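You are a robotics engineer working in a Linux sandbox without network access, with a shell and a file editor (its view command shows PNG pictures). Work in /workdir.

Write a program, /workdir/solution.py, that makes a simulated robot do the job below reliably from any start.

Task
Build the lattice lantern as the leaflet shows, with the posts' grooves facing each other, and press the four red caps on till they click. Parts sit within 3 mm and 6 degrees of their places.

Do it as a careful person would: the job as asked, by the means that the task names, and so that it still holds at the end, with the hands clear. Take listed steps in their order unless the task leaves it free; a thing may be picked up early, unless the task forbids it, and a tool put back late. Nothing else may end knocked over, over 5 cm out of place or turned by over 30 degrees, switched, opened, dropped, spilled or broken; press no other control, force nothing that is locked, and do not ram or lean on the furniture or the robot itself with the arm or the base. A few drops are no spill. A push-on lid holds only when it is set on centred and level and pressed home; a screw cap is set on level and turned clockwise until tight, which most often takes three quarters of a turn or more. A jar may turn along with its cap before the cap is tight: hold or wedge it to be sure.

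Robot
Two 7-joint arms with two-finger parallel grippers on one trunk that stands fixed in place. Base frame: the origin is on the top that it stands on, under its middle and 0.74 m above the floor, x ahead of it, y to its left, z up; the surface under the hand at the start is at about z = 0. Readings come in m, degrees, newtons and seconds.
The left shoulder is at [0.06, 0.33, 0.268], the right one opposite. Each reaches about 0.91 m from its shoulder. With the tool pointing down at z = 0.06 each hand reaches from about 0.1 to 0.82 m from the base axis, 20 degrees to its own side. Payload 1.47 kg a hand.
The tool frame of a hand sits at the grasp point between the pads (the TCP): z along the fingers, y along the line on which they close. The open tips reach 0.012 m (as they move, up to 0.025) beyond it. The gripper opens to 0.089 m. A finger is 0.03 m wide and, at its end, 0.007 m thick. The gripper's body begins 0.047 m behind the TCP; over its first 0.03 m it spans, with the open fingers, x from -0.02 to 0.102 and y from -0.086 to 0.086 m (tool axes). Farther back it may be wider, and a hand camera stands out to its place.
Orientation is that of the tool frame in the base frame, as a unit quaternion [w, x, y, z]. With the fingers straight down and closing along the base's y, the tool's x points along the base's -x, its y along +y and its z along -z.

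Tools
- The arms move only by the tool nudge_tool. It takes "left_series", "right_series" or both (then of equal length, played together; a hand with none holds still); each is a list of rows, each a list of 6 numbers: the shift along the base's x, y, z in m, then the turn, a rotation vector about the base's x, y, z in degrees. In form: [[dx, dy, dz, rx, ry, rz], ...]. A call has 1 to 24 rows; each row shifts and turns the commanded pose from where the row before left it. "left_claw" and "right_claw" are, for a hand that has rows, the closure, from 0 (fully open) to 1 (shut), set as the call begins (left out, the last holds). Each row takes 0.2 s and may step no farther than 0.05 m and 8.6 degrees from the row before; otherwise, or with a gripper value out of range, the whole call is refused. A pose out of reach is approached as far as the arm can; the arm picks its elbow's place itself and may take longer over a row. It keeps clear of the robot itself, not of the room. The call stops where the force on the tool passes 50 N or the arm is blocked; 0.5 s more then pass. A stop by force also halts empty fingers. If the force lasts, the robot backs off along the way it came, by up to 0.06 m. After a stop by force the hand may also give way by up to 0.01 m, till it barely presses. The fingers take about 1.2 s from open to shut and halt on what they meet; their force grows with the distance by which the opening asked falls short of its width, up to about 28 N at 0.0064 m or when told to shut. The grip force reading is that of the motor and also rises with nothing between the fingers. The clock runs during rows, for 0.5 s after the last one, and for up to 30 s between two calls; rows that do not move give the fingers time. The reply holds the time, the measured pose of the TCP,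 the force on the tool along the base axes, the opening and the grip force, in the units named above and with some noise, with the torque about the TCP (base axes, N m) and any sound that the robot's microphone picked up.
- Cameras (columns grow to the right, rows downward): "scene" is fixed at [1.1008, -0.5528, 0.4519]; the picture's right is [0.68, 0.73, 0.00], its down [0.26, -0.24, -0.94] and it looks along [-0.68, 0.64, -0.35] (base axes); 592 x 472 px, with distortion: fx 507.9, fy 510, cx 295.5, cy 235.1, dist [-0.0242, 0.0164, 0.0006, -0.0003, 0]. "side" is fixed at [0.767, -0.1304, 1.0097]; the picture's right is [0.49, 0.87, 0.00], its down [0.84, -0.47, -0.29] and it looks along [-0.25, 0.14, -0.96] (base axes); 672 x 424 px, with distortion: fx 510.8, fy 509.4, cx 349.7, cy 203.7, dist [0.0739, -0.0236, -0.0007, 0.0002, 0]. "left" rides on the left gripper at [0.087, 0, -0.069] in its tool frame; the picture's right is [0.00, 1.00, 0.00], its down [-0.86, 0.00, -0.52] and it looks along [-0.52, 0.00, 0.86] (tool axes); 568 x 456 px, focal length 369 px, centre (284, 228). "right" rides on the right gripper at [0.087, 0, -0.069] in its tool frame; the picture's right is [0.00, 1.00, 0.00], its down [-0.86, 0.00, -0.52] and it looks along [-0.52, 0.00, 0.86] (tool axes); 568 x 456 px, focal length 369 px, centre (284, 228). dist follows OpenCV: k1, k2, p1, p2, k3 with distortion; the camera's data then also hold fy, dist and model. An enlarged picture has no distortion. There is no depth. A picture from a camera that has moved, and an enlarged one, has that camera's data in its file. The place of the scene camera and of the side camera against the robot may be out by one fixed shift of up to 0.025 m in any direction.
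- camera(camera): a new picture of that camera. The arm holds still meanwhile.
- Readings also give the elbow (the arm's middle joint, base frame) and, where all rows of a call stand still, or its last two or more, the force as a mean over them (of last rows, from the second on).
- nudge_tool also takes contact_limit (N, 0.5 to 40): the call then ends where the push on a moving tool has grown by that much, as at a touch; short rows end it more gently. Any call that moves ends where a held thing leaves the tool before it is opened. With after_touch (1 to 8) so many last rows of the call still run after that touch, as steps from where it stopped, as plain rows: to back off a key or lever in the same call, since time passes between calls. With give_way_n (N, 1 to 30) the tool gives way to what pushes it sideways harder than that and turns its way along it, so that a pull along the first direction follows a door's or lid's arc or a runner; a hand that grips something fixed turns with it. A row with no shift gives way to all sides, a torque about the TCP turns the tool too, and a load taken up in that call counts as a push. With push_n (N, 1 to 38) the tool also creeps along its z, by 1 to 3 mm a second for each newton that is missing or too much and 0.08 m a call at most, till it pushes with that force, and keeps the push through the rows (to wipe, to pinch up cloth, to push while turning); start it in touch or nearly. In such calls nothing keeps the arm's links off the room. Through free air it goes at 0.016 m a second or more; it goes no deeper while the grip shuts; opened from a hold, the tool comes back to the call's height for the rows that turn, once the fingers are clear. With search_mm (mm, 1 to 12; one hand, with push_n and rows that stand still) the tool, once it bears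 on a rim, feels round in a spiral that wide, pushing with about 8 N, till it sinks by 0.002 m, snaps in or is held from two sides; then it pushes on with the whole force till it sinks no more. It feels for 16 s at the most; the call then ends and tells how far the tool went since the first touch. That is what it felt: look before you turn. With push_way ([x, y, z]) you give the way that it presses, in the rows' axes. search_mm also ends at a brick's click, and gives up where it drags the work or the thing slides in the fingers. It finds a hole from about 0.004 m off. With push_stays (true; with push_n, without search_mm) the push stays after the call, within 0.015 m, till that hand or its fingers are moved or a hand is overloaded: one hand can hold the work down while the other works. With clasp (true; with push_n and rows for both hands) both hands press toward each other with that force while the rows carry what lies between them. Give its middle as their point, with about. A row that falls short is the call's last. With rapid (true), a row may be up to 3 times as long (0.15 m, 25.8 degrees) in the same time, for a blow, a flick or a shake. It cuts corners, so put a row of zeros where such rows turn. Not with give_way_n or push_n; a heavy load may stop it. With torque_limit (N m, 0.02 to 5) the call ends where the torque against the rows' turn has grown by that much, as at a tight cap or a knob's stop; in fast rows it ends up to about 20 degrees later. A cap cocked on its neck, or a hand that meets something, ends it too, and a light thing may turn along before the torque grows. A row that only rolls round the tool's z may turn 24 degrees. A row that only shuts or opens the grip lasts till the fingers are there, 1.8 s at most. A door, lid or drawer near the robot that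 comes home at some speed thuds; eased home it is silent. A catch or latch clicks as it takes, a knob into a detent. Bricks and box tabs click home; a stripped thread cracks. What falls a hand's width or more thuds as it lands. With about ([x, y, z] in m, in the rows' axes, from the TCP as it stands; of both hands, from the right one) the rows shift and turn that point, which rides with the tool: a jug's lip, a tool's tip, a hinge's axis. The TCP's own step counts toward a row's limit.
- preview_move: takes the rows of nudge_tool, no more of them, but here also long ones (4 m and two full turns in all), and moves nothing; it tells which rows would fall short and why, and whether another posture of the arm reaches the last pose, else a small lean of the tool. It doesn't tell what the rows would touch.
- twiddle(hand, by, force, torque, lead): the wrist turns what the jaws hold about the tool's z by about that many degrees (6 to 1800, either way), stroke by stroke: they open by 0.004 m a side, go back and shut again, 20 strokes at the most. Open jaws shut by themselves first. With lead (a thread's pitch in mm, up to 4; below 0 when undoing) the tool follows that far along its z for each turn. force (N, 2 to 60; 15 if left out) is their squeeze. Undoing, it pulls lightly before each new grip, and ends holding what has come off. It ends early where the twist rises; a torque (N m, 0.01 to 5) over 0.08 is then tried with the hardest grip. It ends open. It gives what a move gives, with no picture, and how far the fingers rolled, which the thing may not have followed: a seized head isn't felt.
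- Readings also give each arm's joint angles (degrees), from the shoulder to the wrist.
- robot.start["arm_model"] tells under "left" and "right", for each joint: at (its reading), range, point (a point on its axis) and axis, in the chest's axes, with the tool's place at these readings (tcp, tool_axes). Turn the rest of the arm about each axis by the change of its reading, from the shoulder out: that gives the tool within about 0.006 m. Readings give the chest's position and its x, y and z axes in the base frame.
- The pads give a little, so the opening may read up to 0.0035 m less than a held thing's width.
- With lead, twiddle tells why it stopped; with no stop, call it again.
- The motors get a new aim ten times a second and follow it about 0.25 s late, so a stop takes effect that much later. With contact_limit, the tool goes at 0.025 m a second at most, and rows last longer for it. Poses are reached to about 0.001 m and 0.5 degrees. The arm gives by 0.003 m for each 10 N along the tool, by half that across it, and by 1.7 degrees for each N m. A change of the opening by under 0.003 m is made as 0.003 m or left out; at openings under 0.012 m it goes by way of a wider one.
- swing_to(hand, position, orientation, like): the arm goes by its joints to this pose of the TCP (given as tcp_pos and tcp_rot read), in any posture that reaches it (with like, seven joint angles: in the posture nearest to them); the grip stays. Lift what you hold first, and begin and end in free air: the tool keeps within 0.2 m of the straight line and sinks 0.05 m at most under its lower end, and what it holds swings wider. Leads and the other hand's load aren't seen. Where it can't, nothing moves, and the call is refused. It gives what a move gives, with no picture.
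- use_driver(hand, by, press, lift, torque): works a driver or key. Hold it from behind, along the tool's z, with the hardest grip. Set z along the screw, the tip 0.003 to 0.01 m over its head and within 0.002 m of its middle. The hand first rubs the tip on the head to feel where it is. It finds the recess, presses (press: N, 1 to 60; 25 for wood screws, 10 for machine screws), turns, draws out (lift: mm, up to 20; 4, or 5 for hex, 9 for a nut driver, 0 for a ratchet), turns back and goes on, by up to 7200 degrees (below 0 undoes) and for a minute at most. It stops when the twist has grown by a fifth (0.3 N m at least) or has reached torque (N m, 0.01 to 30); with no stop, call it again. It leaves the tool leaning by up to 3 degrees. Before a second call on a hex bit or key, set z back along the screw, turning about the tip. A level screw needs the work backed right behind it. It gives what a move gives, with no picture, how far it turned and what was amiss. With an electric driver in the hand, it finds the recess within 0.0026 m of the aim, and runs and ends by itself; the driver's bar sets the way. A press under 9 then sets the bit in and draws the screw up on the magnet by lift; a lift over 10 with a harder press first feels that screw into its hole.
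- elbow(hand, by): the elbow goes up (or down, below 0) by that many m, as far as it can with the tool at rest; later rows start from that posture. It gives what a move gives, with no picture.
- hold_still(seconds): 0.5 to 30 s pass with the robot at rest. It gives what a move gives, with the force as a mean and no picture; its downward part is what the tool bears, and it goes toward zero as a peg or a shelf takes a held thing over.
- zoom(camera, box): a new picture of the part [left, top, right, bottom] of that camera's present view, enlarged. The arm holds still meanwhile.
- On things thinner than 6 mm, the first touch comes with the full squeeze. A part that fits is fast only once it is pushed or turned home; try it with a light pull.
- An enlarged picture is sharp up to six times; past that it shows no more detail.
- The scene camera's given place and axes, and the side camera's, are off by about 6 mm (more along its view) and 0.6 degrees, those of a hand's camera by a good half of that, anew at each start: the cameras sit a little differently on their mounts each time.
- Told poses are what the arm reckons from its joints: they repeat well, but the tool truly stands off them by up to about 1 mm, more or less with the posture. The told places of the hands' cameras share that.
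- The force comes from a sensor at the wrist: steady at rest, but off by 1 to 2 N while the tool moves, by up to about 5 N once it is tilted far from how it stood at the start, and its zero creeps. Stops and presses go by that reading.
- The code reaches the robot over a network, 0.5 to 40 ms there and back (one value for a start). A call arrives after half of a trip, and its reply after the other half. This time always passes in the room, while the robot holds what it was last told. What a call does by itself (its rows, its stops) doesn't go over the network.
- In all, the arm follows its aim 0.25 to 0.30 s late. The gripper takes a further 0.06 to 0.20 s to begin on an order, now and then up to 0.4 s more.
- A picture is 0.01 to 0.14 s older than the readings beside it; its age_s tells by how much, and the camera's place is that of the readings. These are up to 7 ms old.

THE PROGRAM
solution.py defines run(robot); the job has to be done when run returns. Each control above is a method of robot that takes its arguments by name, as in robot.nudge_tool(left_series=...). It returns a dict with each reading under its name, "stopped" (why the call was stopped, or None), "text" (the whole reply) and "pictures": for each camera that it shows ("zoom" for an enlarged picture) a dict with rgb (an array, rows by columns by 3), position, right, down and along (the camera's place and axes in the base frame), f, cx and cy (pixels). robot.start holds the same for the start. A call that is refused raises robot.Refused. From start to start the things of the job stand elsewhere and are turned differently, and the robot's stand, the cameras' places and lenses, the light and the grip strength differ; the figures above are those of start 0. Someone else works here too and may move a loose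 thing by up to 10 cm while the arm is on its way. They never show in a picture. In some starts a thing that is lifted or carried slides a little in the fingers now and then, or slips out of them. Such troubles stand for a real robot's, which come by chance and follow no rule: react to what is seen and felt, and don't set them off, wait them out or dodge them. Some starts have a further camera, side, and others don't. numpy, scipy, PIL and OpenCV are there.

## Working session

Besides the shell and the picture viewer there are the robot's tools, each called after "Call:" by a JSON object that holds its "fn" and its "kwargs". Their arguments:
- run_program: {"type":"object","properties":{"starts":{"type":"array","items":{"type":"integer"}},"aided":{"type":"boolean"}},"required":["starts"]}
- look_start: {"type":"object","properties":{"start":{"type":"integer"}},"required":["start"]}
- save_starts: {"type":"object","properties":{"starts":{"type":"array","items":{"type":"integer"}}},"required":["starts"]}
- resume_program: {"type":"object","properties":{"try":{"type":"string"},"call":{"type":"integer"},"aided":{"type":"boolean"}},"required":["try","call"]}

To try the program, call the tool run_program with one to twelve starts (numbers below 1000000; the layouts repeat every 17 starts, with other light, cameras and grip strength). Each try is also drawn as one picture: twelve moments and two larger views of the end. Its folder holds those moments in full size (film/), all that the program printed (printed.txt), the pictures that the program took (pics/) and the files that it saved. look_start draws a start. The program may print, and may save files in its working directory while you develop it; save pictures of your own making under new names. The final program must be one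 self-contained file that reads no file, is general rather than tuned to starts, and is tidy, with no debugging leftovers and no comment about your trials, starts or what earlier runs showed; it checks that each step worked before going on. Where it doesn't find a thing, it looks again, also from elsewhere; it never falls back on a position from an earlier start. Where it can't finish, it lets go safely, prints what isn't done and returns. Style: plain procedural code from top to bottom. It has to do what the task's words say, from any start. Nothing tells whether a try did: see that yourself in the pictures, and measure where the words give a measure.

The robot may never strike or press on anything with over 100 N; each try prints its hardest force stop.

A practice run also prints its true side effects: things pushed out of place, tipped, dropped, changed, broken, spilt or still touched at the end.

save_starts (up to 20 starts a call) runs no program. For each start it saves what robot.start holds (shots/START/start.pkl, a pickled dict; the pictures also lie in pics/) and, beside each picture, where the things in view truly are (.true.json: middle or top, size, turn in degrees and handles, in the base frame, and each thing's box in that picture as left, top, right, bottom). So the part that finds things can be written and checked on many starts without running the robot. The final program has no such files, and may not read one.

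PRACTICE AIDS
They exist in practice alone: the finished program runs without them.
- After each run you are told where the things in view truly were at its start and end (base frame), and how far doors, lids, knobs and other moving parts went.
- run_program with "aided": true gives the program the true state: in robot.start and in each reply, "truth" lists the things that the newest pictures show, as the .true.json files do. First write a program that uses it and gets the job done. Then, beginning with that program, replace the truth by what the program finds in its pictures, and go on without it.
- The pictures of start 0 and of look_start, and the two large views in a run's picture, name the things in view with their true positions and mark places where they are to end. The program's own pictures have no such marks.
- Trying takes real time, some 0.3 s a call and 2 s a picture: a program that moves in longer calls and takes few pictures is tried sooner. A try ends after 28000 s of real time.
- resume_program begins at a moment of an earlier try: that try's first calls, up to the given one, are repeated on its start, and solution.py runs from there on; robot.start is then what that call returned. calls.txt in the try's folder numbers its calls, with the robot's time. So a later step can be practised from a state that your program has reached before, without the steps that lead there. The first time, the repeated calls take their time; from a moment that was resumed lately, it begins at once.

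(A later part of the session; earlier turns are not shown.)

View /workdir/v/a.png

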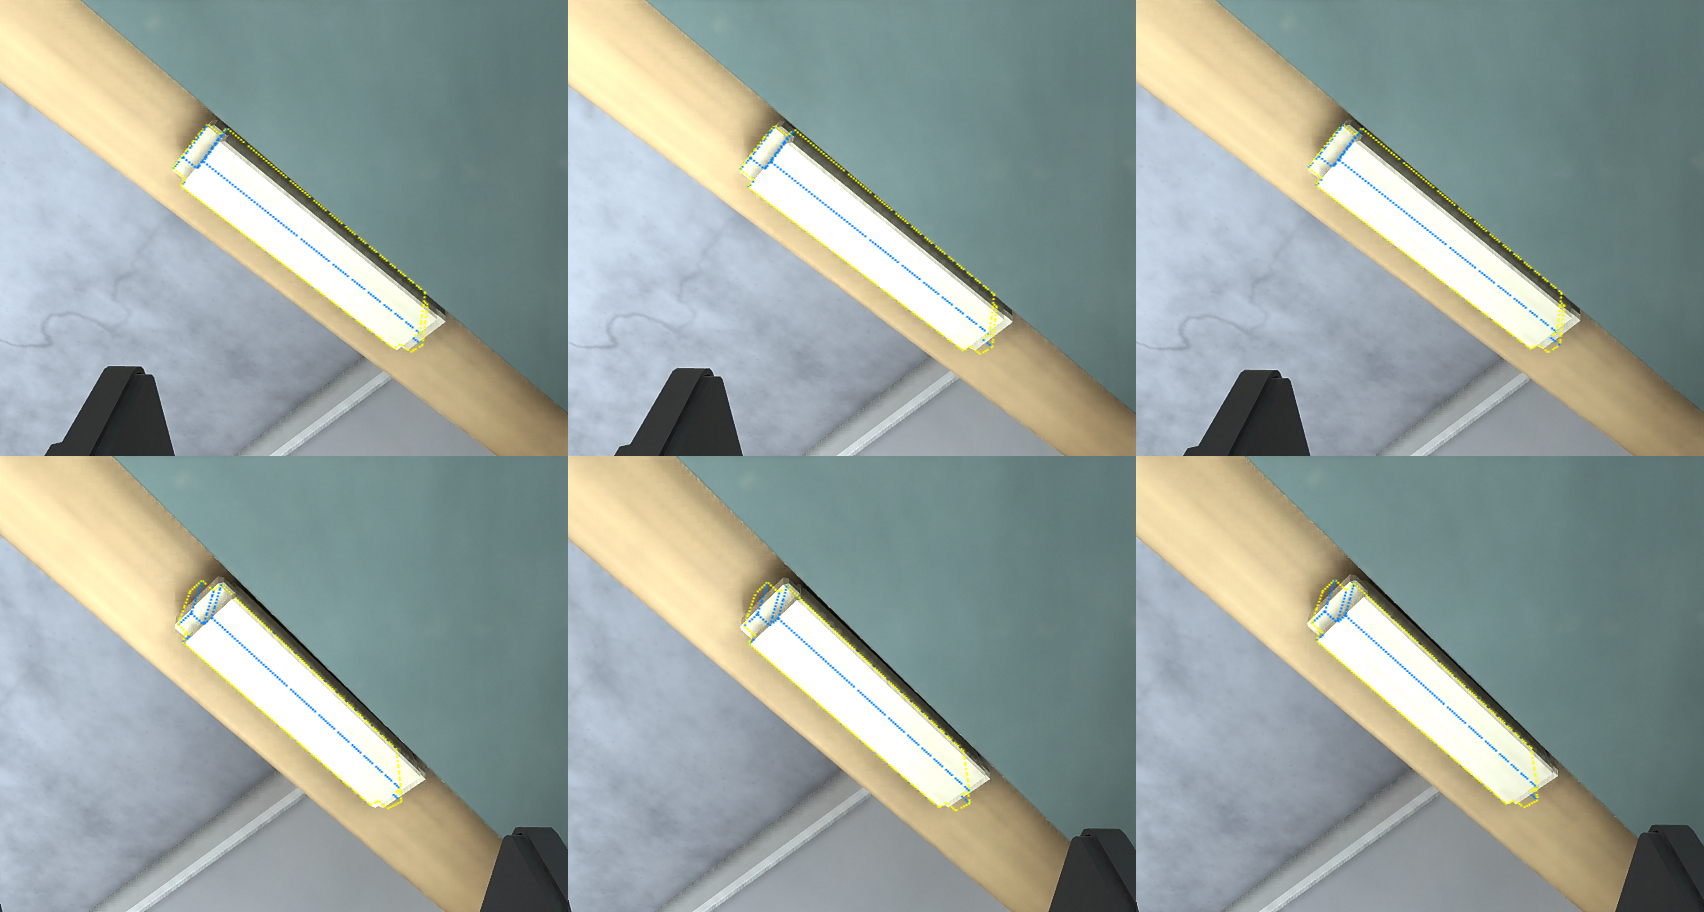

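```bash
cd /workdir && ls && wc -l src/*.py && cat src/35_detect.py
```

```text
__pycache__
build.sh
dev2.py
dev3.py
devlib.py
ends.py
final.sh
logv.py
mont.py
mounts007.pkl
off.py
pics
rect.py
runs
shots
simplan.py
solution.py
src
start0
story.sh
v
    98 src/00_head.py
   133 src/10_kin.py
   157 src/20_shapes.py
   161 src/30_fit.py
   275 src/35_detect.py
   152 src/40_room.py
   136 src/50_move.py
   228 src/55_look.py
   350 src/60_plan.py
   181 src/65_measure.py
   254 src/70_steps.py
   115 src/80_run.py
  2240 total
# ---------------------------------------------------------------- finding parts by colour

def tones(image, pale=None):
    """Colours as COLOURS gives them. Channels that are burnt out are filled in as they would be for a pale colour."""
    logs = np.log(cv2.GaussianBlur(image, (0, 0), 0.9) + 4)
    if pale is not None:
        tint = np.float32([pale[0], 0, pale[1]])
        logs = np.where(image > 247, (logs - tint).max(axis=2, keepdims=True) + tint, logs)
    return logs @ np.float32([[1, 0, 1 / 3], [-1, -1, 1 / 3], [0, 1, 1 / 3]])


def greenish(tone):
    return (tone[..., 0] < -0.1) & (np.abs(tone[..., 1]) < 0.12) & (tone[..., 2] > 3.6)


def mat_tone(images):
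    """The mat's colour in a camera's pictures; other colours are judged against it."""
    tone = np.concatenate([tones(np.float32(image))[::4, ::4].reshape(-1, 3) for image in images])
    return np.median(tone[greenish(tone)], axis=0)


def likeness(view, colour):
    """For each pixel, from 0 to 1, how much it looks like this colour. The paper in a cherry lattice counts as cherry."""
    if colour not in view:
        light, shade, tolerance = COLOURS[colour]
        scale = np.float32([1, 1, 0.07]) / tolerance
        lit = TONES[view["camera"]] + np.float32(light)
        off = (tones(view["image"], lit if light[2] > 0.5 else None) - lit) * scale
        way = np.float32(np.subtract(shade, light)) * scale
        off -= np.clip(off @ way / (way @ way), 0, 1)[..., None] * way
        view[colour] = 1 / (1 + np.einsum("ijk,ijk->ij", off, off) ** 3)
        if colour == "white":
            view[colour][(view["image"].min(axis=2) > 215) & (np.ptp(view["image"], axis=2) < 25)] = 1
        if colour == "cherry":
            framed = cv2.morphologyEx(view[colour], cv2.MORPH_CLOSE, np.ones((int(0.07 * view["f"]) * 2 + 1,) * 2))
            view[colour] = np.maximum(view[colour], framed * likeness(view, "lattice"))
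    return view[colour]


def ground(points, margin=0.0):
    """The height of the mat, grown by margin, or of the table under points."""
    local = (points[..., :2] - ROOM["mat"][:2, 3]) @ ROOM["mat"][:2, :2]
    return MAT_TOP * (np.abs(local) < MAT_HALF + margin).all(axis=-1)


def grid(centre, half, cell):
    """Points on the table, in rows along x, that cover a rectangle about a pose."""
    x, y = np.meshgrid(np.arange(-half[0], half[0], cell), np.arange(-half[1], half[1], cell), indexing="ij")
    return carry(centre, np.stack([x, y, 0 * x], axis=2)) * [1, 1, 0]


def find_mat(views, near, doubt, yaws):
    """The mat's pose (its y along the long side), looked for within doubt of a pose and at these turns from it."""
    cell = doubt / 30
    size = tuple(np.rint(2 * MAT_HALF[::-1] / cell).astype(int))
    greens = [np.float32(greenish(tones(view["image"]))) * view["clear"] for view in views]
    best = (0, None)
    for yaw in yaws:
        points = grid(near @ turn("z", yaw), MAT_HALF + doubt, cell) + [0, 0, MAT_TOP]
        seen = np.max([sample(green, project(view, points)[0]) for view, green in zip(views, greens)], axis=0)
        score = cv2.blur(seen, size, borderType=cv2.BORDER_CONSTANT)
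        score -= 0.5 * cv2.blur(seen, (size[0] + 4, size[1] + 4), borderType=cv2.BORDER_CONSTANT)
        if score.max() > best[0]:
            middle = points[score > score.max() - 1e-4].mean(axis=0)
            best = (score.max(), shift(*middle[:2]) @ turn("z", heading(near) + yaw))
    return best[1] if best[0] > 0.08 else None


def outside(kind, points):
    """About how far points (in the part's frame) lie outside the part; below 0 inside it."""
    return np.min([(points @ planes[:, :3].T + planes[:, 3]).max(axis=-1) for planes in SHAPES[kind]["hulls"]], axis=0)


def resting(kind, tilt):
    """The part turned by tilt and set down with its middle over the origin."""
    middle, low = carry(tilt, SHAPES[kind]["middle"]), carry(tilt, SHAPES[kind]["corners"])[:, 2].min()
    return shift(-middle[0], -middle[1], -low) @ tilt


def probes(kind, up):
    """Points just inside a part, and points just beside it when its direction up is upright."""
    form, rng = SHAPES[kind], np.random.default_rng(0)
    points = rng.choice(form["skin"], 3000) + rng.normal(size=(3000, 3)) * max(0.004, form["radius"] / 30)
    shaded = hidden(10 * up, points, form, np.eye(4), 0.003) | hidden(-10 * up, points, form, np.eye(4), 0.003)
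    return form.get("inner", points[outside(kind, points) < -0.0012][:48]), form.get("beside", points[~shaded][:48])


def occupancy(views, colour, points, free):
    """From 0 to 1, how far the views that see these points agree that the colour is there."""
    total, count, least = np.zeros((3,) + points.shape[:-1], np.float32)
    for view, clear in zip(views, free):
        pixels = project(view, points)[0]
        match, clear = sample(likeness(view, colour), pixels), sample(clear, pixels)
        total, count, least = total + match * clear, count + clear, np.maximum(least, (1 - match) * clear)
    return np.where(count > 0.5, (total / np.maximum(count, 0.5) + 1 - least) / 2, 0.25).astype(np.float32)


def silhouette(view, items):
    mask = np.zeros(view["clear"].shape, np.uint8)
    for kind, pose in items:
        for body in SHAPES[kind]["bodies"]:
            pixels, depth = project(view, carry(pose, body.reshape(-1, 3)))
            if depth.min() > 0.01:
                cv2.fillConvexPoly(mask, cv2.convexHull(np.rint(pixels).astype(np.int32)), 1)
    return mask


def openings(views, kind, others, height=0.0):
    """For each view, the pixels left free by the fingers, by panels, by parts of this one's colour and by higher ones."""
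    others = [(k, pose) for k, pose in others if SHAPES[k]["colour"] in ("cherry", SHAPES[kind]["colour"])
              or (k != "leaflet" and carry(pose, SHAPES[k]["middle"])[2] > max(0.055, height + 0.02))]
    return [view["clear"] * (1 - cv2.dilate(silhouette(view, others + view["held"]), np.ones((3, 3), np.uint8)))
            for view in views]


def colour_score(views, kind, pose, free):
    """How much of the part's colour the views show within its outline, less half of that just around it."""
    sums = np.zeros((2, 3))
    for view, clear in zip(views, free):
        inner = silhouette(view, [(kind, pose)])
        around = cv2.dilate(inner, np.ones((11, 11), np.uint8)) - cv2.dilate(inner, np.ones((5, 5), np.uint8))
        for row, mask in zip(sums, (inner, around)):
            row += cv2.mean(likeness(view, SHAPES[kind]["colour"]) * clear, mask)[0] * mask.sum(), np.vdot(mask, clear), mask.sum()
    return np.dot(sums[:, 0] / (np.maximum(sums[:, 1], 0.3 * sums[:, 2]) + 20), [1, -0.5])


def candidates(views, kind, free, centre, half, most):
    """Rough poses of a part at rest within a rectangle: the best for each way that it can lie, and how odd that is."""
    cell = max(0.002, SHAPES[kind]["radius"] / 35)
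    points = grid(centre, np.add(half, SHAPES[kind]["radius"]), cell)
    points[..., 2] = ground(points, 0.006)
    rows, columns = points.shape[:2]
    pad = int(SHAPES[kind]["radius"] / cell) + 10
    layers, found = {}, []
    for tilt, yaws, oddness in SHAPES[kind]["rests"]:
        rest = resting(kind, tilt)
        inner, beside = probes(kind, rest[2, :3])
        weights = np.r_[np.full(len(inner), 1 / len(inner)), np.full(len(beside), -0.7 / len(beside))]
        yaws = np.arange(0, yaws, np.clip(0.25 / SHAPES[kind]["radius"], 4, 15))
        scores = np.zeros((len(yaws), rows, columns), np.float32)
        for score, yaw in zip(scores, yaws):
            for weight, (x, y, z) in zip(weights, carry(turn("z", yaw) @ rest, np.r_[inner, beside])):
                level, i, j = round(z / 0.008), round(x / cell) + pad, round(y / cell) + pad
                if level not in layers:
                    raised = points + [0, 0, level * 0.008]
                    layers[level] = np.pad(occupancy(views, SHAPES[kind]["colour"], raised, free), pad)
                score += np.float32(weight) * layers[level][i:i + rows, j:j + columns]
        best = scores.max(axis=0)
        peaks = np.argwhere((best > 0.3) & (best >= cv2.dilate(best, np.ones((11, 11), np.uint8))))
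        for i, j in sorted(peaks, key=lambda peak: -best[tuple(peak)])[:most]:
            yaw = heading(centre) + yaws[scores[:, i, j].argmax()]
            both_ways = abs(rest[2, 2]) < 0.1 and kind in ROUND + ("post",)
            found += [(shift(*points[i, j]) @ turn("z", yaw + flip) @ rest, oddness) for flip in (0, 180)[:1 + both_ways]]
    return found


def spots_of(views, kind, free, centre, half, most):
    """The places within a box where most of the part's colour is gathered."""
    cell = max(0.004, SHAPES[kind]["radius"] / 12)
    heights = centre[2, 3] + np.arange(-half[2], half[2], cell)
    points = grid(centre, half, cell)[:, :, None] + heights[:, None] * [0, 0, 1]
    filled = np.float32(occupancy(views, SHAPES[kind]["colour"], points, free) > 0.6)
    size = int(1.4 * SHAPES[kind]["radius"] / cell) + 1
    inner, outer = (uniform_filter(filled, (side, side, 3), mode="constant") for side in (size, 2 * size))
    peaks = (inner - outer > 0.02) & (inner - outer >= maximum_filter(inner - outer, size))
    return points[peaks][np.argsort((outer - inner)[peaks])[:most]]


def tumbled(views, kind, others, centre, half, most):
    """Rough poses of a part that may lie at any slant, and on other things, within a box."""
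    form, rng, found, low = SHAPES[kind], np.random.default_rng(0), [], centre[2, 3] - half[2]
    free = openings(views, kind, [(k, pose) for k, pose in others if carry(pose, SHAPES[k]["middle"])[2] > low - 0.04], low)
    for spot, (tilt, _, _) in product(spots_of(views, kind, free, centre, half, most), form["rests"]):
        inner, beside = probes(kind, tilt[2, :3])
        points = carry(tilt, np.r_[inner, beside] - form["middle"])
        weights = np.r_[np.full(len(inner), 1 / len(inner)), np.full(len(beside), -0.5 / len(beside))]
        places, turns = np.tile(spot, (480, 1)), Rotation.from_rotvec(np.outer(np.arange(480) * np.pi / 240, [0, 0, 1]))
        for scale in 0.72 ** np.arange(10):
            places = places + rng.normal(size=(480, 3)) * scale * form["radius"] / 4
            turns = Rotation.from_rotvec(rng.normal(size=(480, 3)) * scale * 0.4) * turns
            score = occupancy(views, form["colour"], places[:, None] + points @ turns.inv().as_matrix(), free) @ weights
            best = np.tile(np.argsort(-score)[:12], 40)
            places, turns = places[best], turns[best]
        found += [twist(np.r_[places[0], turns[0].as_rotvec()]) @ turn("z", flip) @ tilt @ shift(*-form["middle"])
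                  for flip in (0, 180)[:1 + (kind in ROUND + ("post",))]]
    return found


def overlap(a, b):
    """The share of item a that lies inside item b, or close to it if they have the same colour."""
    margin = 0.0025 if SHAPES[a[0]]["colour"] == SHAPES[b[0]]["colour"] else -0.001
    return np.mean(outside(b[0], carry(inv(b[1]) @ a[1], SHAPES[a[0]]["skin"][::5])) < margin)


def borne_out(views, kind, pose, others):
    """How well the views show the edges of a shape at this pose: above 0 if they are there."""
    evidence = gather_evidence(views, [(kind, pose)], others, pose, 4)
    if evidence is None:
        return 0
    _, strength, offset, _, pixel = evidence
    strength = (strength * (np.abs(offset) < np.maximum(0.0005 / pixel, 1)[:, None])).max(axis=1)
    return (strength - 0.3).sum() / (len(strength) + 15)


def turn_post(views, pose, others):
    """The post's pose, turned so that its pin, its tenon and its two grooves lie where the views show their edges."""
    ends = [fit(views, [("post", end)], others, (0.5, 0.5, 0.5, 0.3, 0.3, 0.3))[0] @ end
            for end in (pose, pose @ shift(z=0.118) @ turn("x", 180))]
    same, flipped = (borne_out(views, "ends", end, others) for end in ends)
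    pose = ends[1] if flipped > max(same + 0.08, 0.03) else pose
    grooves = np.array([borne_out(views, "groove", pose @ turn("z", 90 * side), others) for side in range(4)])
    dbg("   ends", round(same * 100), round(flipped * 100), "grooves", (grooves * 100).round())  #DBG
    return pose @ turn("z", 90 * np.argmax(grooves + np.roll(grooves, -1)))


def cost_of(choice):
    return choice["cost"]


def scored(views, kind, others, fitted):
    """Gives each fit a cost, by its edges' support and the colour that the others leave to it. The best comes first."""
    heights = [carry(entry["pose"], SHAPES[kind]["middle"])[2] for entry in fitted]
    free = openings(views, kind, others, min(heights, default=0))
    return sorted((dict(entry, cost=2 + entry["handicap"] - entry["support"] - colour_score(views, kind, entry["pose"], free))
                   for entry in fitted), key=cost_of)


def scored_fits(views, kind, others, tries, pivot=None):
    """Fits a part from each (pose, spread, handicap). Returns the fits, the best first."""
    fitted = []
    for pose, spread, handicap in tries:
        motion, support, _ = fit(views, [(kind, pose)], others, spread, pivot)
        fitted.append(dict(pose=motion @ pose, support=support, handicap=handicap))
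    return scored(views, kind, others, fitted)


def possible(kind, pose, others):
    """Whether a part can lie so: neither sunk into the table nor inside another thing."""
    corners, supports = carry(pose, SHAPES[kind]["corners"]), (kind + " rack", STEPS.get(kind, {}).get("host"))
    return ((corners[:, 2] - ground(corners, -0.01)).min() > -0.015
            and all(overlap((kind, pose), item) < 0.2 for item in others if item[0] not in supports))


def distinct(views, kind, count, others, fitted, limit):
    """Up to count parts (kind, pose) from the fits below this cost. Each is judged by what the earlier ones leave."""
    found = []
    fitted = sorted((entry for entry in fitted if entry["cost"] < limit + 0.2 and possible(kind, entry["pose"], others)), key=cost_of)
    while fitted and fitted[0]["cost"] < limit and len(found) < count:
        found.append((kind, fitted[0]["pose"]))
        fitted = [entry for entry in fitted if possible(kind, entry["pose"], found[-1:])]
        if fitted and fitted[0]["cost"] > SURE / 2 and len(found) < count:
            fitted = scored(views, kind, others + found, fitted)
    return found


def find(views, kind, count, others, centre, half, guesses=(), boxes=()):
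    """The poses of up to count parts of this kind that the views show within a rectangle, besides the others.

    If too few of them stand or lie plainly, they are also looked for at a slant, within each box (centre, half).
    """
    starts = [*guesses, *candidates(views, kind, openings(views, kind, others), centre, half, 2 * count + 2)]
    fitted = scored_fits(views, kind, others, [(pose, SHAPES[kind]["doubt"], oddness) for pose, oddness in starts])
    if kind in STEPS:
        poor = [entry for entry in fitted[:2 * count + 1] if 0.4 < entry["cost"] < 1.5]
        fitted += scored_fits(views, kind, others, [(entry["pose"], LEANING, entry["handicap"] + 0.1) for entry in poor])
    for box in boxes:
        sure = distinct(views, kind, count, others, fitted, SURE)
        if len(sure) < count:
            for pose in tumbled(views, kind, others + sure, *box, count - len(sure) + 3):
                fitted += scored_fits(views, kind, others, [(pose, spread, 0.1) for spread in (SHAPES[kind]["doubt"], LEANING)])
    dbg('   scores', kind, [(round(2 - float(f["cost"]), 2), round(f["handicap"], 2)) for f in sorted(fitted, key=cost_of)[:count + 3]])  #DBG
    return [turn_post(views, pose, others) if kind == "post" else pose
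            for _, pose in distinct(views, kind, count, others, fitted, LIKELY)]
```

```bash
cd /workdir && cat /tmp/t35.py; cat final.sh build.sh; cat /tmp/ed.py
```

```text
exec(open('/workdir/logv.py').read())
L=open_log('033_start123')
ims=[]
for n in (888,960,1137):
    F=fits_at(n); print(n,len(F))
    for f in F: print('  ',f['who'],f['spread'],mmdeg(f['items'][0][1]),'->',mmdeg(f['result'][0]@f['items'][0][1]),round(f['result'][1],2))
    ims+=show(F[0],s=1)
cv2.imwrite('v/a.png',np.vstack([np.hstack(ims[i::2]) for i in range(2)]))
#!/bin/sh
cd /workdir; cat src/*.py | grep -v '#DBG' | python -c "import sys; sys.stdout.write(sys.stdin.read().rstrip('\n')+'\n')" > solution.py; python -m py_compile solution.py && wc -l solution.py; grep -n 'dbg\|DBG\|mmdeg' solution.py; python -m pyflakes solution.py 2>/dev/null; awk 'length>130' solution.py | wc -l
#!/bin/sh
# ./build.sh ['extra python line']
cd /workdir; cat src/*.py dev3.py > solution.py; echo "${1:-}" >> solution.py; python -m py_compile solution.py && wc -l solution.py
def sub(f,a,b,n=1):
    s=open('/workdir/src/'+f).read(); assert s.count(a)>=1,(f,a); assert n==0 or s.count(a)==n,(f,a,s.count(a)); open('/workdir/src/'+f,'w').write(s.replace(a,b))
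import re
def setfn(f,name,new):
    """replace (or delete) a top-level function"""
    s=open('/workdir/src/'+f).read()
    m=re.search(r'^def %s\(.*?(?=^\S|\Z)'%name,s,re.S|re.M) if False else None
    lines=s.split('\n'); i=[k for k,l in enumerate(lines) if l.startswith('def %s('%name)]; assert len(i)==1,(f,name,i); i=i[0]; j=i+1
    while j<len(lines) and (lines[j]=='' or lines[j][0]==' '): j+=1
    out=lines[:i]+(new.strip('\n').split('\n')+['',''] if new.strip() else [])+lines[j:]
    open('/workdir/src/'+f,'w').write('\n'.join(out).rstrip('\n')+'\n\n\n')
```

```bash
cd /workdir && cat src/00_head.py src/10_kin.py src/20_shapes.py
```

```text
"""Builds the lattice lantern of the leaflet with two arms and their hand cameras.

Each part is found by its colour, measured by fitting its edges to two close pictures, gripped, measured again in
the hand, felt into its seat and checked there. Poses are 4 x 4 matrices in the base frame; lengths are in metres
and angles in degrees unless said otherwise.
"""
from contextlib import contextmanager, suppress
from itertools import dropwhile, product, takewhile

import cv2
import numpy as np
from numpy.linalg import inv, norm
from scipy.ndimage import maximum_filter, uniform_filter
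from scipy.optimize import least_squares, linear_sum_assignment
from scipy.spatial import ConvexHull, KDTree
from scipy.spatial.transform import Rotation

HANDS = ("left", "right")
ELBOW_BENT = 44           # joint 4 stays above this; with the arm straighter, the elbow wanders
FULL_OPENING = 0.0888
REST = np.array([-33, -33, 30, 80, 16, 105, -10])      # of the left arm; the right one is its mirror image
BACK = 0.09               # the hand looks at a part from this far behind its grip
HOVER = 0.055             # a held part waits this far above its seat's mouth
SAG = 0.025               # a held part may have slid down this far in the fingers
RELEASE = 0.006           # the fingers open by at least this much to let go
RUN_UP = 0.005            # fingers that are to push a part come down this far behind it
DETOUR = 20               # what laying a part down on the way costs in a plan
STIFFNESS = 3300          # newtons for each metre that the arm gives
MAT_TOP = 0.012
MAT_HALF = np.array([0.165, 0.4])
TABLE = np.array([[-0.3, -0.47], [0.19, 0.46]])      # about the mat's middle: where a part's middle is safe on the table
WALLS = (0.74, 0.65)      # from the mat's middle to the window behind it and to the wall on its left
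SILL = (0.61, 0.24)       # from the mat's middle to the sill of that window, and the sill's height

COUNTS = dict(base=1, frame=1, post=4, panel=4, leaflet=1, roof=1, cup=1, rail=4, candle=1, cap=4)
ROUND = ("cup", "candle", "cap")
LEANING = (4, 4, 5, 20, 20, 12)     # how far off (mm, degrees) a part may be that leans on something
SURE, LIKELY = 0.5, 1.2             # the costs up to which a fit to the pictures is trusted, and believed

# How a part is shifted (x, y) and turned when it lands on its seat's rim, in units of the seat's play. Each is also
# tried the opposite way. One row for each new measurement.
TRIALS = [[(0, 1, 0), (1, 0, 0)], [(0, 1, 1), (0, 1, -1), (0, 2, 0)], [(1, 1, 0), (1, -1, 0), (0, 0, 1)],
          [(2, 0, 0), (0, 2, 1), (0, 2, -1)]]

# The leaflet's steps. For each: the first seat in the base's frame (the others are quarter turns of it), how deep the
# seat is, how far the part may drop into it, the turn that leaves the part as it was, and what it is fitted to.
STEPS = dict(cup=dict(at=(0, 0, 0.026), depth=0.008, play=0.0012, drop=0.004, same=30, host="base"),
             candle=dict(at=(0, 0, 0.039), depth=0.011, play=0.0015, drop=0.008, same=30, host="cup"),
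             post=dict(at=(-0.054, -0.054, 0.026), depth=0.019, play=0.0012, drop=0, same=360, host="base"),
             panel=dict(at=(0, -0.054, 0.026), depth=0.118, play=0.0007, drop=0.032, same=180, host="post"),
             rail=dict(at=(0, -0.054, 0.123), depth=0.021, play=0.0007, drop=0.012, same=180, host="post"),
             frame=dict(at=(0, 0, 0.144), depth=0.021, play=0.0015, drop=0, same=90, host="post"),
             cap=dict(at=(-0.054, -0.054, 0.154), depth=0.011, play=0.0012, drop=0.006, same=15, host="post"),
             roof=dict(at=(0, 0, 0.146), depth=0.008, play=0.002, drop=0, same=90, host="frame"))

# Where parts are gripped, in mm: the axis that the fingers close along (r: any radius), the width there, the point
# between the pads, how far the tips reach past that point, how far to a side the pads may sit, and the grip's cost.
GRIPS = dict(cup=[("r", 50.8, (0, 0, 18), (12, 7), (0,), 0), ("r", 50.8, (0, 0, 14), (5,), (10, -10), 3)],
             candle=[("r", 38, (0, 0, 25), (10, 6), (0,), 0)],
             post=[(axis, 20, (0, 0, z), (14, 8, 0, -4), (0,), (92 - z) / 15) for z in (92, 59, 26) for axis in "xy"],
             panel=[("y", 6, (0, 0, 86), (24, 11), (0,), 0)],
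             rail=[("y", 12.8, (x, 0, 12), (9, 6), (0,), abs(x) / 40) for x in (0, 24, -24)]
             + [("z", 20, (x, 0, 10), (4.4, 1), (0,), abs(x) / 40) for x in (0, 24, -24)],
             frame=[("y", 42, (0, 55, 5), (3.3,), (0,), 0)],
             cap=[("r", 20.4, (0, 0, 8), (8, 5), (0, 10, -10), 0)],
             roof=[("r", 20.8, (0, 0, 36), (9,), (0,), 0)])

STAR = np.r_[np.eye(3), -np.eye(3)]
TOLD_MOUNT = np.array([[0, -0.8559, -0.5171, 0.087], [1, 0, 0, 0], [0, -0.5171, 0.8559, -0.069], [0, 0, 0, 1]])

# Rods that cover the left arm, in mm: the link, the radius, and the ends from the shoulder with all joints at zero.
ARM_RODS = [(0, 50, (0, -56, 0), (0, 10, 0)), (1, 48, (0, -68, 110), (0, 0, 110)), (1, 48, (0, 0, 150), (0, 0, 190)),
            (1, 29, (21, -97, -16), (21, -97, 124)), (1, 29, (-21, -97, -16), (-21, -97, 124)),
            (2, 48, (8, -10, 225), (25, -20, 260)), (2, 50, (53, -25, 293), (53, 65, 293)),
            (3, 50, (27, 65, 329), (-25, 65, 400)), (3, 50, (-25, 0, 385), (-25, 0, 480)),
            (4, 48, (-25, 20, 520), (-25, 50, 585)), (4, 48, (-25, 50, 635), (-25, -5, 635)),
            (5, 48, (-65, 0, 640), (-100, 0, 630)), (5, 48, (-100, 0, 665), (-100, 0, 685))]
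BALLS = np.array([(link, radius / 1000, *place / 1000) for link, radius, start, end in ARM_RODS
                  for place in np.linspace(start, end, int(norm(np.subtract(end, start)) / radius) + 2)])

# Colours as log(red / green), log(blue / green) and log brightness, less the mat's: in light, in shade, tolerance.
COLOURS = dict(mat=((0.0, 0.0, 0.3), (0.02, 0.0, -0.8), 0.06),
               white=((0.17, 0.01, 1.0), (0.135, -0.04, -0.2), 0.045),
               maple=((0.18, -0.05, 1.0), (0.225, -0.165, -0.1), 0.058),
               oak=((0.285, -0.23, 0.6), (0.33, -0.33, -0.6), 0.06),
               walnut=((0.28, -0.04, -0.1), (0.44, -0.19, -1.3), 0.08),
               cherry=((0.51, -0.25, 0.3), (0.59, -0.36, -0.9), 0.09),
               lattice=((0.16, 0.0, 0.6), (0.47, -0.19, -0.2), 0.06),
               red=((0.7, -0.02, 0.1), (1.15, -0.14, -1.2), 0.17))

ARMS = {}                 # hand -> kinematic model, camera mount and what it holds
TONES = {}                # camera -> the mat's colour as it sees it
SHAPES = {}               # kind of part -> geometry
PARTS = []                # what has been found: kind, pose and, once it is built in, its seat
ROOM = {}                 # the mat, the racks and the height maps that motions are checked against
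NOW = {}                  # the robot and its newest readings


# ---------------------------------------------------------------- poses (4 x 4 matrices, metres, degrees)

def unit(v):
    v = np.asarray(v, float)
    return v / np.maximum(np.linalg.norm(v, axis=-1, keepdims=True), 1e-12)


def shift(x=0.0, y=0.0, z=0.0):
    pose = np.eye(4)
    pose[:3, 3] = x, y, z
    return pose


def turn(axis, degrees):
    pose = np.eye(4)
    axis = np.eye(3)["xyz".index(axis)] if isinstance(axis, str) else unit(axis)
    pose[:3, :3] = Rotation.from_rotvec(axis * np.radians(degrees)).as_matrix()
    return pose


def twist(step):
    """The pose that shifts by step[:3] and turns by the rotation vector step[3:] (radians)."""
    pose = shift(*step[:3])
    pose[:3, :3] = Rotation.from_rotvec(step[3:]).as_matrix()
    return pose


def untwist(pose):
    return np.r_[pose[:3, 3], Rotation.from_matrix(pose[:3, :3]).as_rotvec()]


def carry(pose, points):
    return np.asarray(points, float) @ pose[:3, :3].T + pose[:3, 3]


def gap(a, b):
    """Distance and angle between two poses."""
    step = untwist(inv(a) @ b)
    return norm(step[:3]), np.degrees(norm(step[3:]))


def heading(pose):
    return np.degrees(np.arctan2(pose[1, 0], pose[0, 0]))


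def pointing(yaw, pitch=0.0):
    """Fingers down and the camera looking towards yaw; a pitch above 0 lifts the camera over the fingers."""
    return turn("z", yaw) @ turn("y", 180 + pitch)


# ---------------------------------------------------------------- the arms' kinematics

def chain(arm, joints):
    """For each row of joint angles: the motions of the seven links, then the tool's pose."""
    angles = np.radians(np.atleast_2d(joints))
    links = np.empty((len(angles), 8, 4, 4))
    pose = np.eye(4)
    for j, cross in enumerate(arm["cross"]):
        a = angles[:, j, None, None]
        pose = pose @ (np.eye(4) + np.sin(a) * cross + (1 - np.cos(a)) * (cross @ cross))
        links[:, j] = pose
    links[:, 7] = pose @ arm["tool"]
    return links


def screws(axis, point):
    cross = np.zeros((7, 4, 4))
    cross[:, :3, :3] = np.cross(np.eye(3), axis[:, None])
    cross[:, :3, 3] = np.cross(point, axis)
    return cross


def read_arm(start, hand):
    """The arm's model in the base frame, restated for all joints at zero and counted about +y and +z."""
    told = start["arm_model"][hand]
    chest = shift(*start["chest position"])
    chest[:3, :3] = np.transpose(start["chest axes"])
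    tcp = shift(*told["tcp"])
    tcp[:3, :3] = Rotation.from_matrix(np.transpose(told["tool_axes"])).as_matrix()
    point, axis = carry(chest, told["point"]), unit(told["axis"]) @ chest[:3, :3].T
    links = chain(dict(cross=screws(axis, point), tool=chest @ tcp), -np.array(told["at"]))[0]
    point = np.array([carry(links[j], point[j]) for j in range(7)])
    axis = np.einsum("jab,jb->ja", links[:7, :3, :3], axis)
    sign = np.sign(axis.sum(axis=1))
    axis *= sign[:, None]
    side = 1 if hand == "left" else -1
    return dict(sign=sign, range=np.sort(told["range"] * sign[:, None]), tool=links[7], point=point, axis=axis,
                cross=screws(axis, point), side=side, rest=REST * side ** np.arange(1, 8),
                balls=BALLS[:, 2:] * [1, side, 1] + point[0])


def first_guess(hand, poses, roll, wrist_side):
    """Elbow-up joint angles for each tool pose, with the upper arm rolled and the wrist bent to one side."""
    arm = ARMS[hand]
    wrist = poses[:, :3, 3] - 0.25 * poses[:, :3, 2] - arm["point"][0]
    joints = np.tile([0.0, 10, roll, 100, 0, 0, 0], (len(poses), 1))
    joints[:, 0] = np.degrees(np.arctan2(wrist[:, 1], wrist[:, 0])) - 0.8 * roll
    rest = np.swapaxes(chain(arm, joints)[:, 3, :3, :3], 1, 2) @ poses[:, :3, :3] @ arm["tool"][:3, :3].T
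    joints[:, 4] = np.degrees(np.arctan2(wrist_side * rest[:, 1, 2], wrist_side * rest[:, 0, 2]))
    joints[:, 5] = np.degrees(np.arccos(np.clip(rest[:, 2, 2], -1, 1))) * wrist_side
    joints[:, 6] = np.degrees(np.arctan2(wrist_side * rest[:, 2, 1], -wrist_side * rest[:, 2, 0]))
    return (solve_arm(hand, poses, joints)[0] + 180) % 360 - 180


def solve_arm(hand, poses, guess):
    """Joint angles near a guess for each tool pose, and the degrees left to the nearest limit (below 0: no reach)."""
    arm = ARMS[hand]
    poses = np.reshape(poses, (-1, 4, 4))
    joints = np.array(np.broadcast_to(guess, (len(poses), 7)), float)
    free = [0, 1, 3, 4, 5, 6]
    unsolved = np.arange(len(poses))
    for _ in range(16):
        links = chain(arm, joints[unsolved])
        reached, goal = links[:, 7], poses[unsolved]
        error = np.c_[goal[:, :3, 3] - reached[:, :3, 3],
                      0.3 * Rotation.from_matrix(goal[:, :3, :3] @ np.swapaxes(reached[:, :3, :3], 1, 2)).as_rotvec()]
        far = norm(error, axis=1) > 1e-4
        unsolved, links, error = unsolved[far], links[far], error[far]
        if not len(unsolved):
            break
        axes = np.einsum("njab,jb->nja", links[:, :7, :3, :3], arm["axis"])
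        points = np.einsum("njab,jb->nja", links[:, :7, :3, :3], arm["point"]) + links[:, :7, :3, 3]
        slopes = np.concatenate([np.cross(axes, links[:, 7:, :3, 3] - points), 0.3 * axes], axis=2)[:, free]
        step = np.linalg.solve(slopes @ np.swapaxes(slopes, 1, 2) + 1e-4 * np.eye(6), slopes @ error[..., None])[..., 0]
        step *= np.minimum(1, 0.35 / np.abs(step).max(axis=1, keepdims=True))
        joints[np.ix_(unsolved, free)] += np.degrees(step)
    spare = np.minimum(joints - arm["range"][:, 0], arm["range"][:, 1] - joints).min(axis=1) - 8
    spare = np.min([spare, joints[:, 1] + 60, joints[:, 3] - ELBOW_BENT, 160 - joints[:, 3],
                    np.abs(joints[:, 5]) - 12], axis=0)
    spare[unsolved] = -90
    return joints, spare


# ---------------------------------------------------------------- shapes of the parts (given in mm)

def square(hx, hy=None, x=0, y=0):
    return np.array([[1, 1], [-1, 1], [-1, -1], [1, -1]]) * [hx, hy or hx] + [x, y]


def disc(r, x=0, y=0):
    a = np.arange(32) * np.pi / 16
    return np.c_[x + r * np.cos(a), y + r * np.sin(a)]


def loft(*levels):
    """Rings of corners (height, outline), from the bottom up."""
    return np.array([np.c_[ring, np.full(len(ring), z)] for z, ring in levels], float) / 1000


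def prism(ring, bottom, top):
    return loft((bottom, ring), (top, ring))


def lathe(*profile):
    return loft(*[(z, disc(r)) for z, r in profile])


def edges(rings, skip=()):
    """Rows of (start, end, the two faces' normals); a clockwise outline is a hole. Skips the rings named."""
    ahead = np.roll(rings, -1, axis=1)
    sides = unit(np.cross(ahead[:-1] - rings[:-1], rings[1:] - rings[:-1]))
    up = np.broadcast_to([0.0, 0, 1], rings[:1].shape)
    faces = np.concatenate([-up, sides, up])
    level = np.stack([rings, ahead, faces[:-1], faces[1:]], axis=2)
    upright = np.stack([rings[:-1], rings[1:], np.roll(sides, 1, axis=1), sides], axis=2)
    return np.concatenate([np.delete(level, list(skip), axis=0), upright]).reshape(-1, 4, 3)


def rim(ring, bottom, top, level=1):
    """The edge of a hole's mouth: at its top (level 1) or bottom (0)."""
    return edges(prism(ring[::-1], bottom, top), skip=[1 - level])[:len(ring)]


def hull(corners):
    """The planes (normal, offset) that bound a convex body."""
    return np.unique(ConvexHull(corners.reshape(-1, 3)).equations.round(6) + 0.0, axis=0)


def skin(rings, spacing):
    """Points all over a convex loft."""
    corners = rings.reshape(-1, 3)
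    points = []
    for a, b, c in corners[ConvexHull(corners).simplices]:
        n = int(max(norm(b - a), norm(c - a), norm(c - b)) / spacing * 2) + 1
        i, j = np.triu_indices(n + 1)
        points.append(a + np.outer(i / n, b - a) + np.outer(1 - j / n, c - a))
    points = np.concatenate([corners] + points)
    return points[np.unique(np.round(points / spacing), axis=0, return_index=True)[1]]


def border(half, bottom, top):
    """Points round an upright rectangle that faces x."""
    corners = np.array([[0, half, bottom], [0, half, top], [0, -half, top], [0, -half, bottom]]) / 1000
    return np.linspace(corners, np.roll(corners, 1, axis=0), 12, endpoint=False).reshape(-1, 3)


def shape(bodies, lines=None, rounding=0.0, colour=None):
    """A part: convex bodies that hide and block things, and points along the edges that a camera sees."""
    lines = np.concatenate([edges(b) for b in bodies] if lines is None else lines)
    length = norm(lines[:, 1] - lines[:, 0], axis=1)
    count = np.ceil(length / max(0.001, length.max() / 100)).astype(int)
    line = np.repeat(np.arange(len(lines)), count)
    part_way = np.concatenate([(np.arange(n) + 0.5) / n for n in count])
    corners = np.concatenate([b.reshape(-1, 3) for b in bodies])
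    middle = (corners.min(axis=0) + corners.max(axis=0)) / 2
    return dict(point=lines[line, 0] + part_way[:, None] * (lines[line, 1] - lines[line, 0]),
                way=((lines[:, 1] - lines[:, 0]) / count[:, None])[line], faces=lines[line, 2:],
                sharp=np.einsum("ij,ij->i", lines[line, 2], lines[line, 3]) < 0.8,
                rounding=rounding / 1000, colour=colour, bodies=bodies, corners=corners, middle=middle,
                radius=norm(corners - middle, axis=1).max(),
                hulls=[hull(b[:, ::2] if b.shape[1] > 16 else b) for b in bodies],
                skin=np.concatenate([skin(b, max(0.004, length.max() / 30)) for b in bodies]))


def make_shapes():
    corners = square(54)
    base, peg = prism(square(76), 0, 26), lathe((26, 5), (32.8, 5), (34, 3.9))
    bars = [prism(square(*b), 0, 10) for b in ((76, 21, 0, 55), (76, 21, 0, -55), (21, 34, 55, 0), (21, 34, -55, 0))]
    section = np.array([[10, 10], [3.7, 10], [3.7, 5], [-3.7, 5], [-3.7, 10], [-10, 10],
                        [-10, -10], [10, -10], [10, -3.7], [5, -3.7], [5, 3.7], [10, 3.7]])
    tenon = loft((-19, square(3.7)), (-16.5, square(5)), (0, square(5)))
    pin = lathe((118, 4), (136.5, 4), (139, 2.4))
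    plan = np.array([[48.5, 3], [43.7, 3], [43.7, 6.4], [-43.7, 6.4], [-43.7, 3], [-48.5, 3]])
    bowl, foot = lathe((3, 19.8), (11.5, 25.4), (24, 25.4)), lathe((0, 19.8), (3, 19.8))
    wax, flame = lathe((0, 17.8), (1.5, 19), (30, 19), (31.7, 18.4), (32.7, 17.2), (33, 16)), lathe((33, 3.3), (37, 4.5), (49, 0.8))
    collar = lathe((0, 9.3), (1.8, 10.2), (13, 10.2), (15, 8.3))
    dome = lathe((15, 8.3), (18, 8.9), (21, 7.8), (25, 5.3), (27, 2.5), (27.5, 0.8))
    plug = loft((0, square(31.3)), (2.5, square(33.3)), (8, square(33.3)))
    hip = loft((8, square(39)), (12, square(39)), (23.2, square(11)))
    neck, knob = lathe((23.2, 7), (28, 7)), lathe((28, 7), (30, 10.4), (41.5, 10.4), (45, 6))
    board, lean = prism(square(1.5, 210, -1.5), 2, 315), turn("y", -28.7)
    SHAPES.update(
        base=shape([base, peg], [edges(base)] + [rim(square(5.2, 5.2, *c), 0, 26) for c in corners], 0.4, "oak"),
        frame=shape(bars, [edges(prism(square(76), 0, 10)), rim(square(34), 0, 10), rim(square(34), 0, 10, 0)]
                    + [rim(disc(4.75, *c), 0, 10) for c in corners], 0.4, "oak"),
        post=shape([prism(square(10), 0, 118), tenon, pin],
                   [edges(prism(section, 0, 118)), edges(tenon, [1, 2]), edges(pin, [0, 1])], 0.4, "walnut"),
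        panel=shape([prism(square(48.5, 3), 0, 97)], None, 0.5, "cherry"),
        rail=shape([prism(square(43.7, 6.4), 0, 20), prism(square(48.5, 3), 0, 20)],
                   [edges(prism(np.r_[plan, -plan], 0, 20))], 0.7, "maple"),
        cup=shape([bowl, foot], [edges(bowl, [0]), edges(foot, [1]), rim(disc(19.8), 0, 24), rim(disc(5.8), 0, 9, 0)], 0.4, "red"),
        candle=shape([wax, flame], [edges(wax, [3, 4, 5]), edges(flame, [0, 1])], 0.0, "white"),
        cap=shape([collar, dome], [edges(collar, [2]), edges(dome, [0, 5]), rim(disc(4.5), 0, 9, 0)], 0.0, "red"),
        roof=shape([hip, plug, neck, knob], [edges(hip), edges(plug, [1, 2]), edges(knob, [0, 1, 2, 3])], 0.0, "walnut"),
        leaflet=shape([carry(lean, board)], [carry(lean, edges(board))], 0.0, "white"))
    SHAPES["leaflet"].update(inner=carry(lean, border(202, 10, 307)), beside=carry(lean, border(222, -12, 327)))
    SHAPES["candle"].update(middle=np.array([0, 0, 0.0165]), radius=0.033)
    SHAPES["panel"].update(inner=carry(turn("z", 90), border(45.5, 3, 94)))
    up, side, lying = np.eye(4), turn("x", 90), turn("y", 90)
    rests = dict(base=[(up, 90, 0)], frame=[(up, 90, 0)], post=[(up, 1, 0), (lying, 360, 0.2)],
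                 panel=[(turn("z", 90), 1, 0), (side, 90, 0.3)], rail=[(up, 180, 0), (side, 180, 0.05)],
                 cup=[(up, 1, 0), (side @ side, 1, 0.1), (lying, 360, 0.1)], candle=[(up, 1, 0), (lying, 360, 0.1)],
                 cap=[(lying, 360, 0), (up, 1, 0.1)], roof=[(up, 90, 0), (turn("y", 135), 360, 0.2)],
                 leaflet=[(up, 360, 0)])
    for kind, form in SHAPES.items():
        tilt, yaw = 1 if kind == "base" else 3 if kind in ("frame", "post", "panel") else 9, 18 if kind in ROUND else 4
        form.update(rests=rests[kind], doubt=(3, 3, 4, tilt, tilt, yaw) if kind != "leaflet" else (10, 10, 2, 1, 1, 3))
    SHAPES["groove"] = shape(SHAPES["post"]["bodies"], [edges(prism(section, 0, 118), [0])[[8, 9, 10, 20, 23]]], 0.4, "walnut")
    SHAPES["ends"] = shape(SHAPES["post"]["bodies"], [edges(tenon, [2]), edges(pin, [0, 1])], 0.4, "walnut")
    SHAPES["post rack"] = shape([prism(square(27, 16), 0, 23), prism(square(30, 39), 0, 4)])
    SHAPES["panel rack"] = shape([prism(square(15, 41), 0, 24), prism(square(24, 52), 0, 4)])


def finger_tip(width):
    """How far the finger tips reach beyond the TCP at this opening."""
    return np.sqrt(0.0547 ** 2 - (width / 2 - 0.01) ** 2) - 0.0297


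def hand_boxes(width):
    """The gripper at this opening as boxes (low corner, high corner) in the tool frame; the pads come first."""
    y, z = width / 2, finger_tip(width)
    sides = [([-0.016, y, z - 0.040], [0.016, y + 0.007, z]),
             ([-0.010, y, z - 0.040], [0.010, y + 0.0135, z - 0.009]),
             ([-0.014, y + 0.001, -0.050], [0.014, y + 0.022, z - 0.038]),
             ([-0.010, y + 0.001, -0.055], [0.010, y + 0.037, z - 0.050]),
             ([-0.008, 0.040, -0.090], [0.008, 0.054 + 0.74 * y, z - 0.060])]
    boxes = [box for low, high in sides
             for box in ((low, high), ([low[0], -high[1], low[2]], [high[0], -low[1], high[2]]))]
    return np.array(boxes + [([-0.029, -0.053, -0.085], [0.029, 0.053, -0.045]),
                             ([-0.039, -0.052, -0.190], [0.039, 0.052, -0.085]),
                             ([-0.058, -0.017, -0.120], [-0.030, 0.017, -0.075]),
                             ([0.071, -0.015, -0.098], [0.112, 0.015, -0.060]),
                             ([0.030, -0.006, -0.128], [0.090, 0.006, -0.085])])


def box_corners(boxes):
    pick = np.array(list(np.ndindex(2, 2, 2)))
    return boxes[:, pick, np.arange(3)]
```

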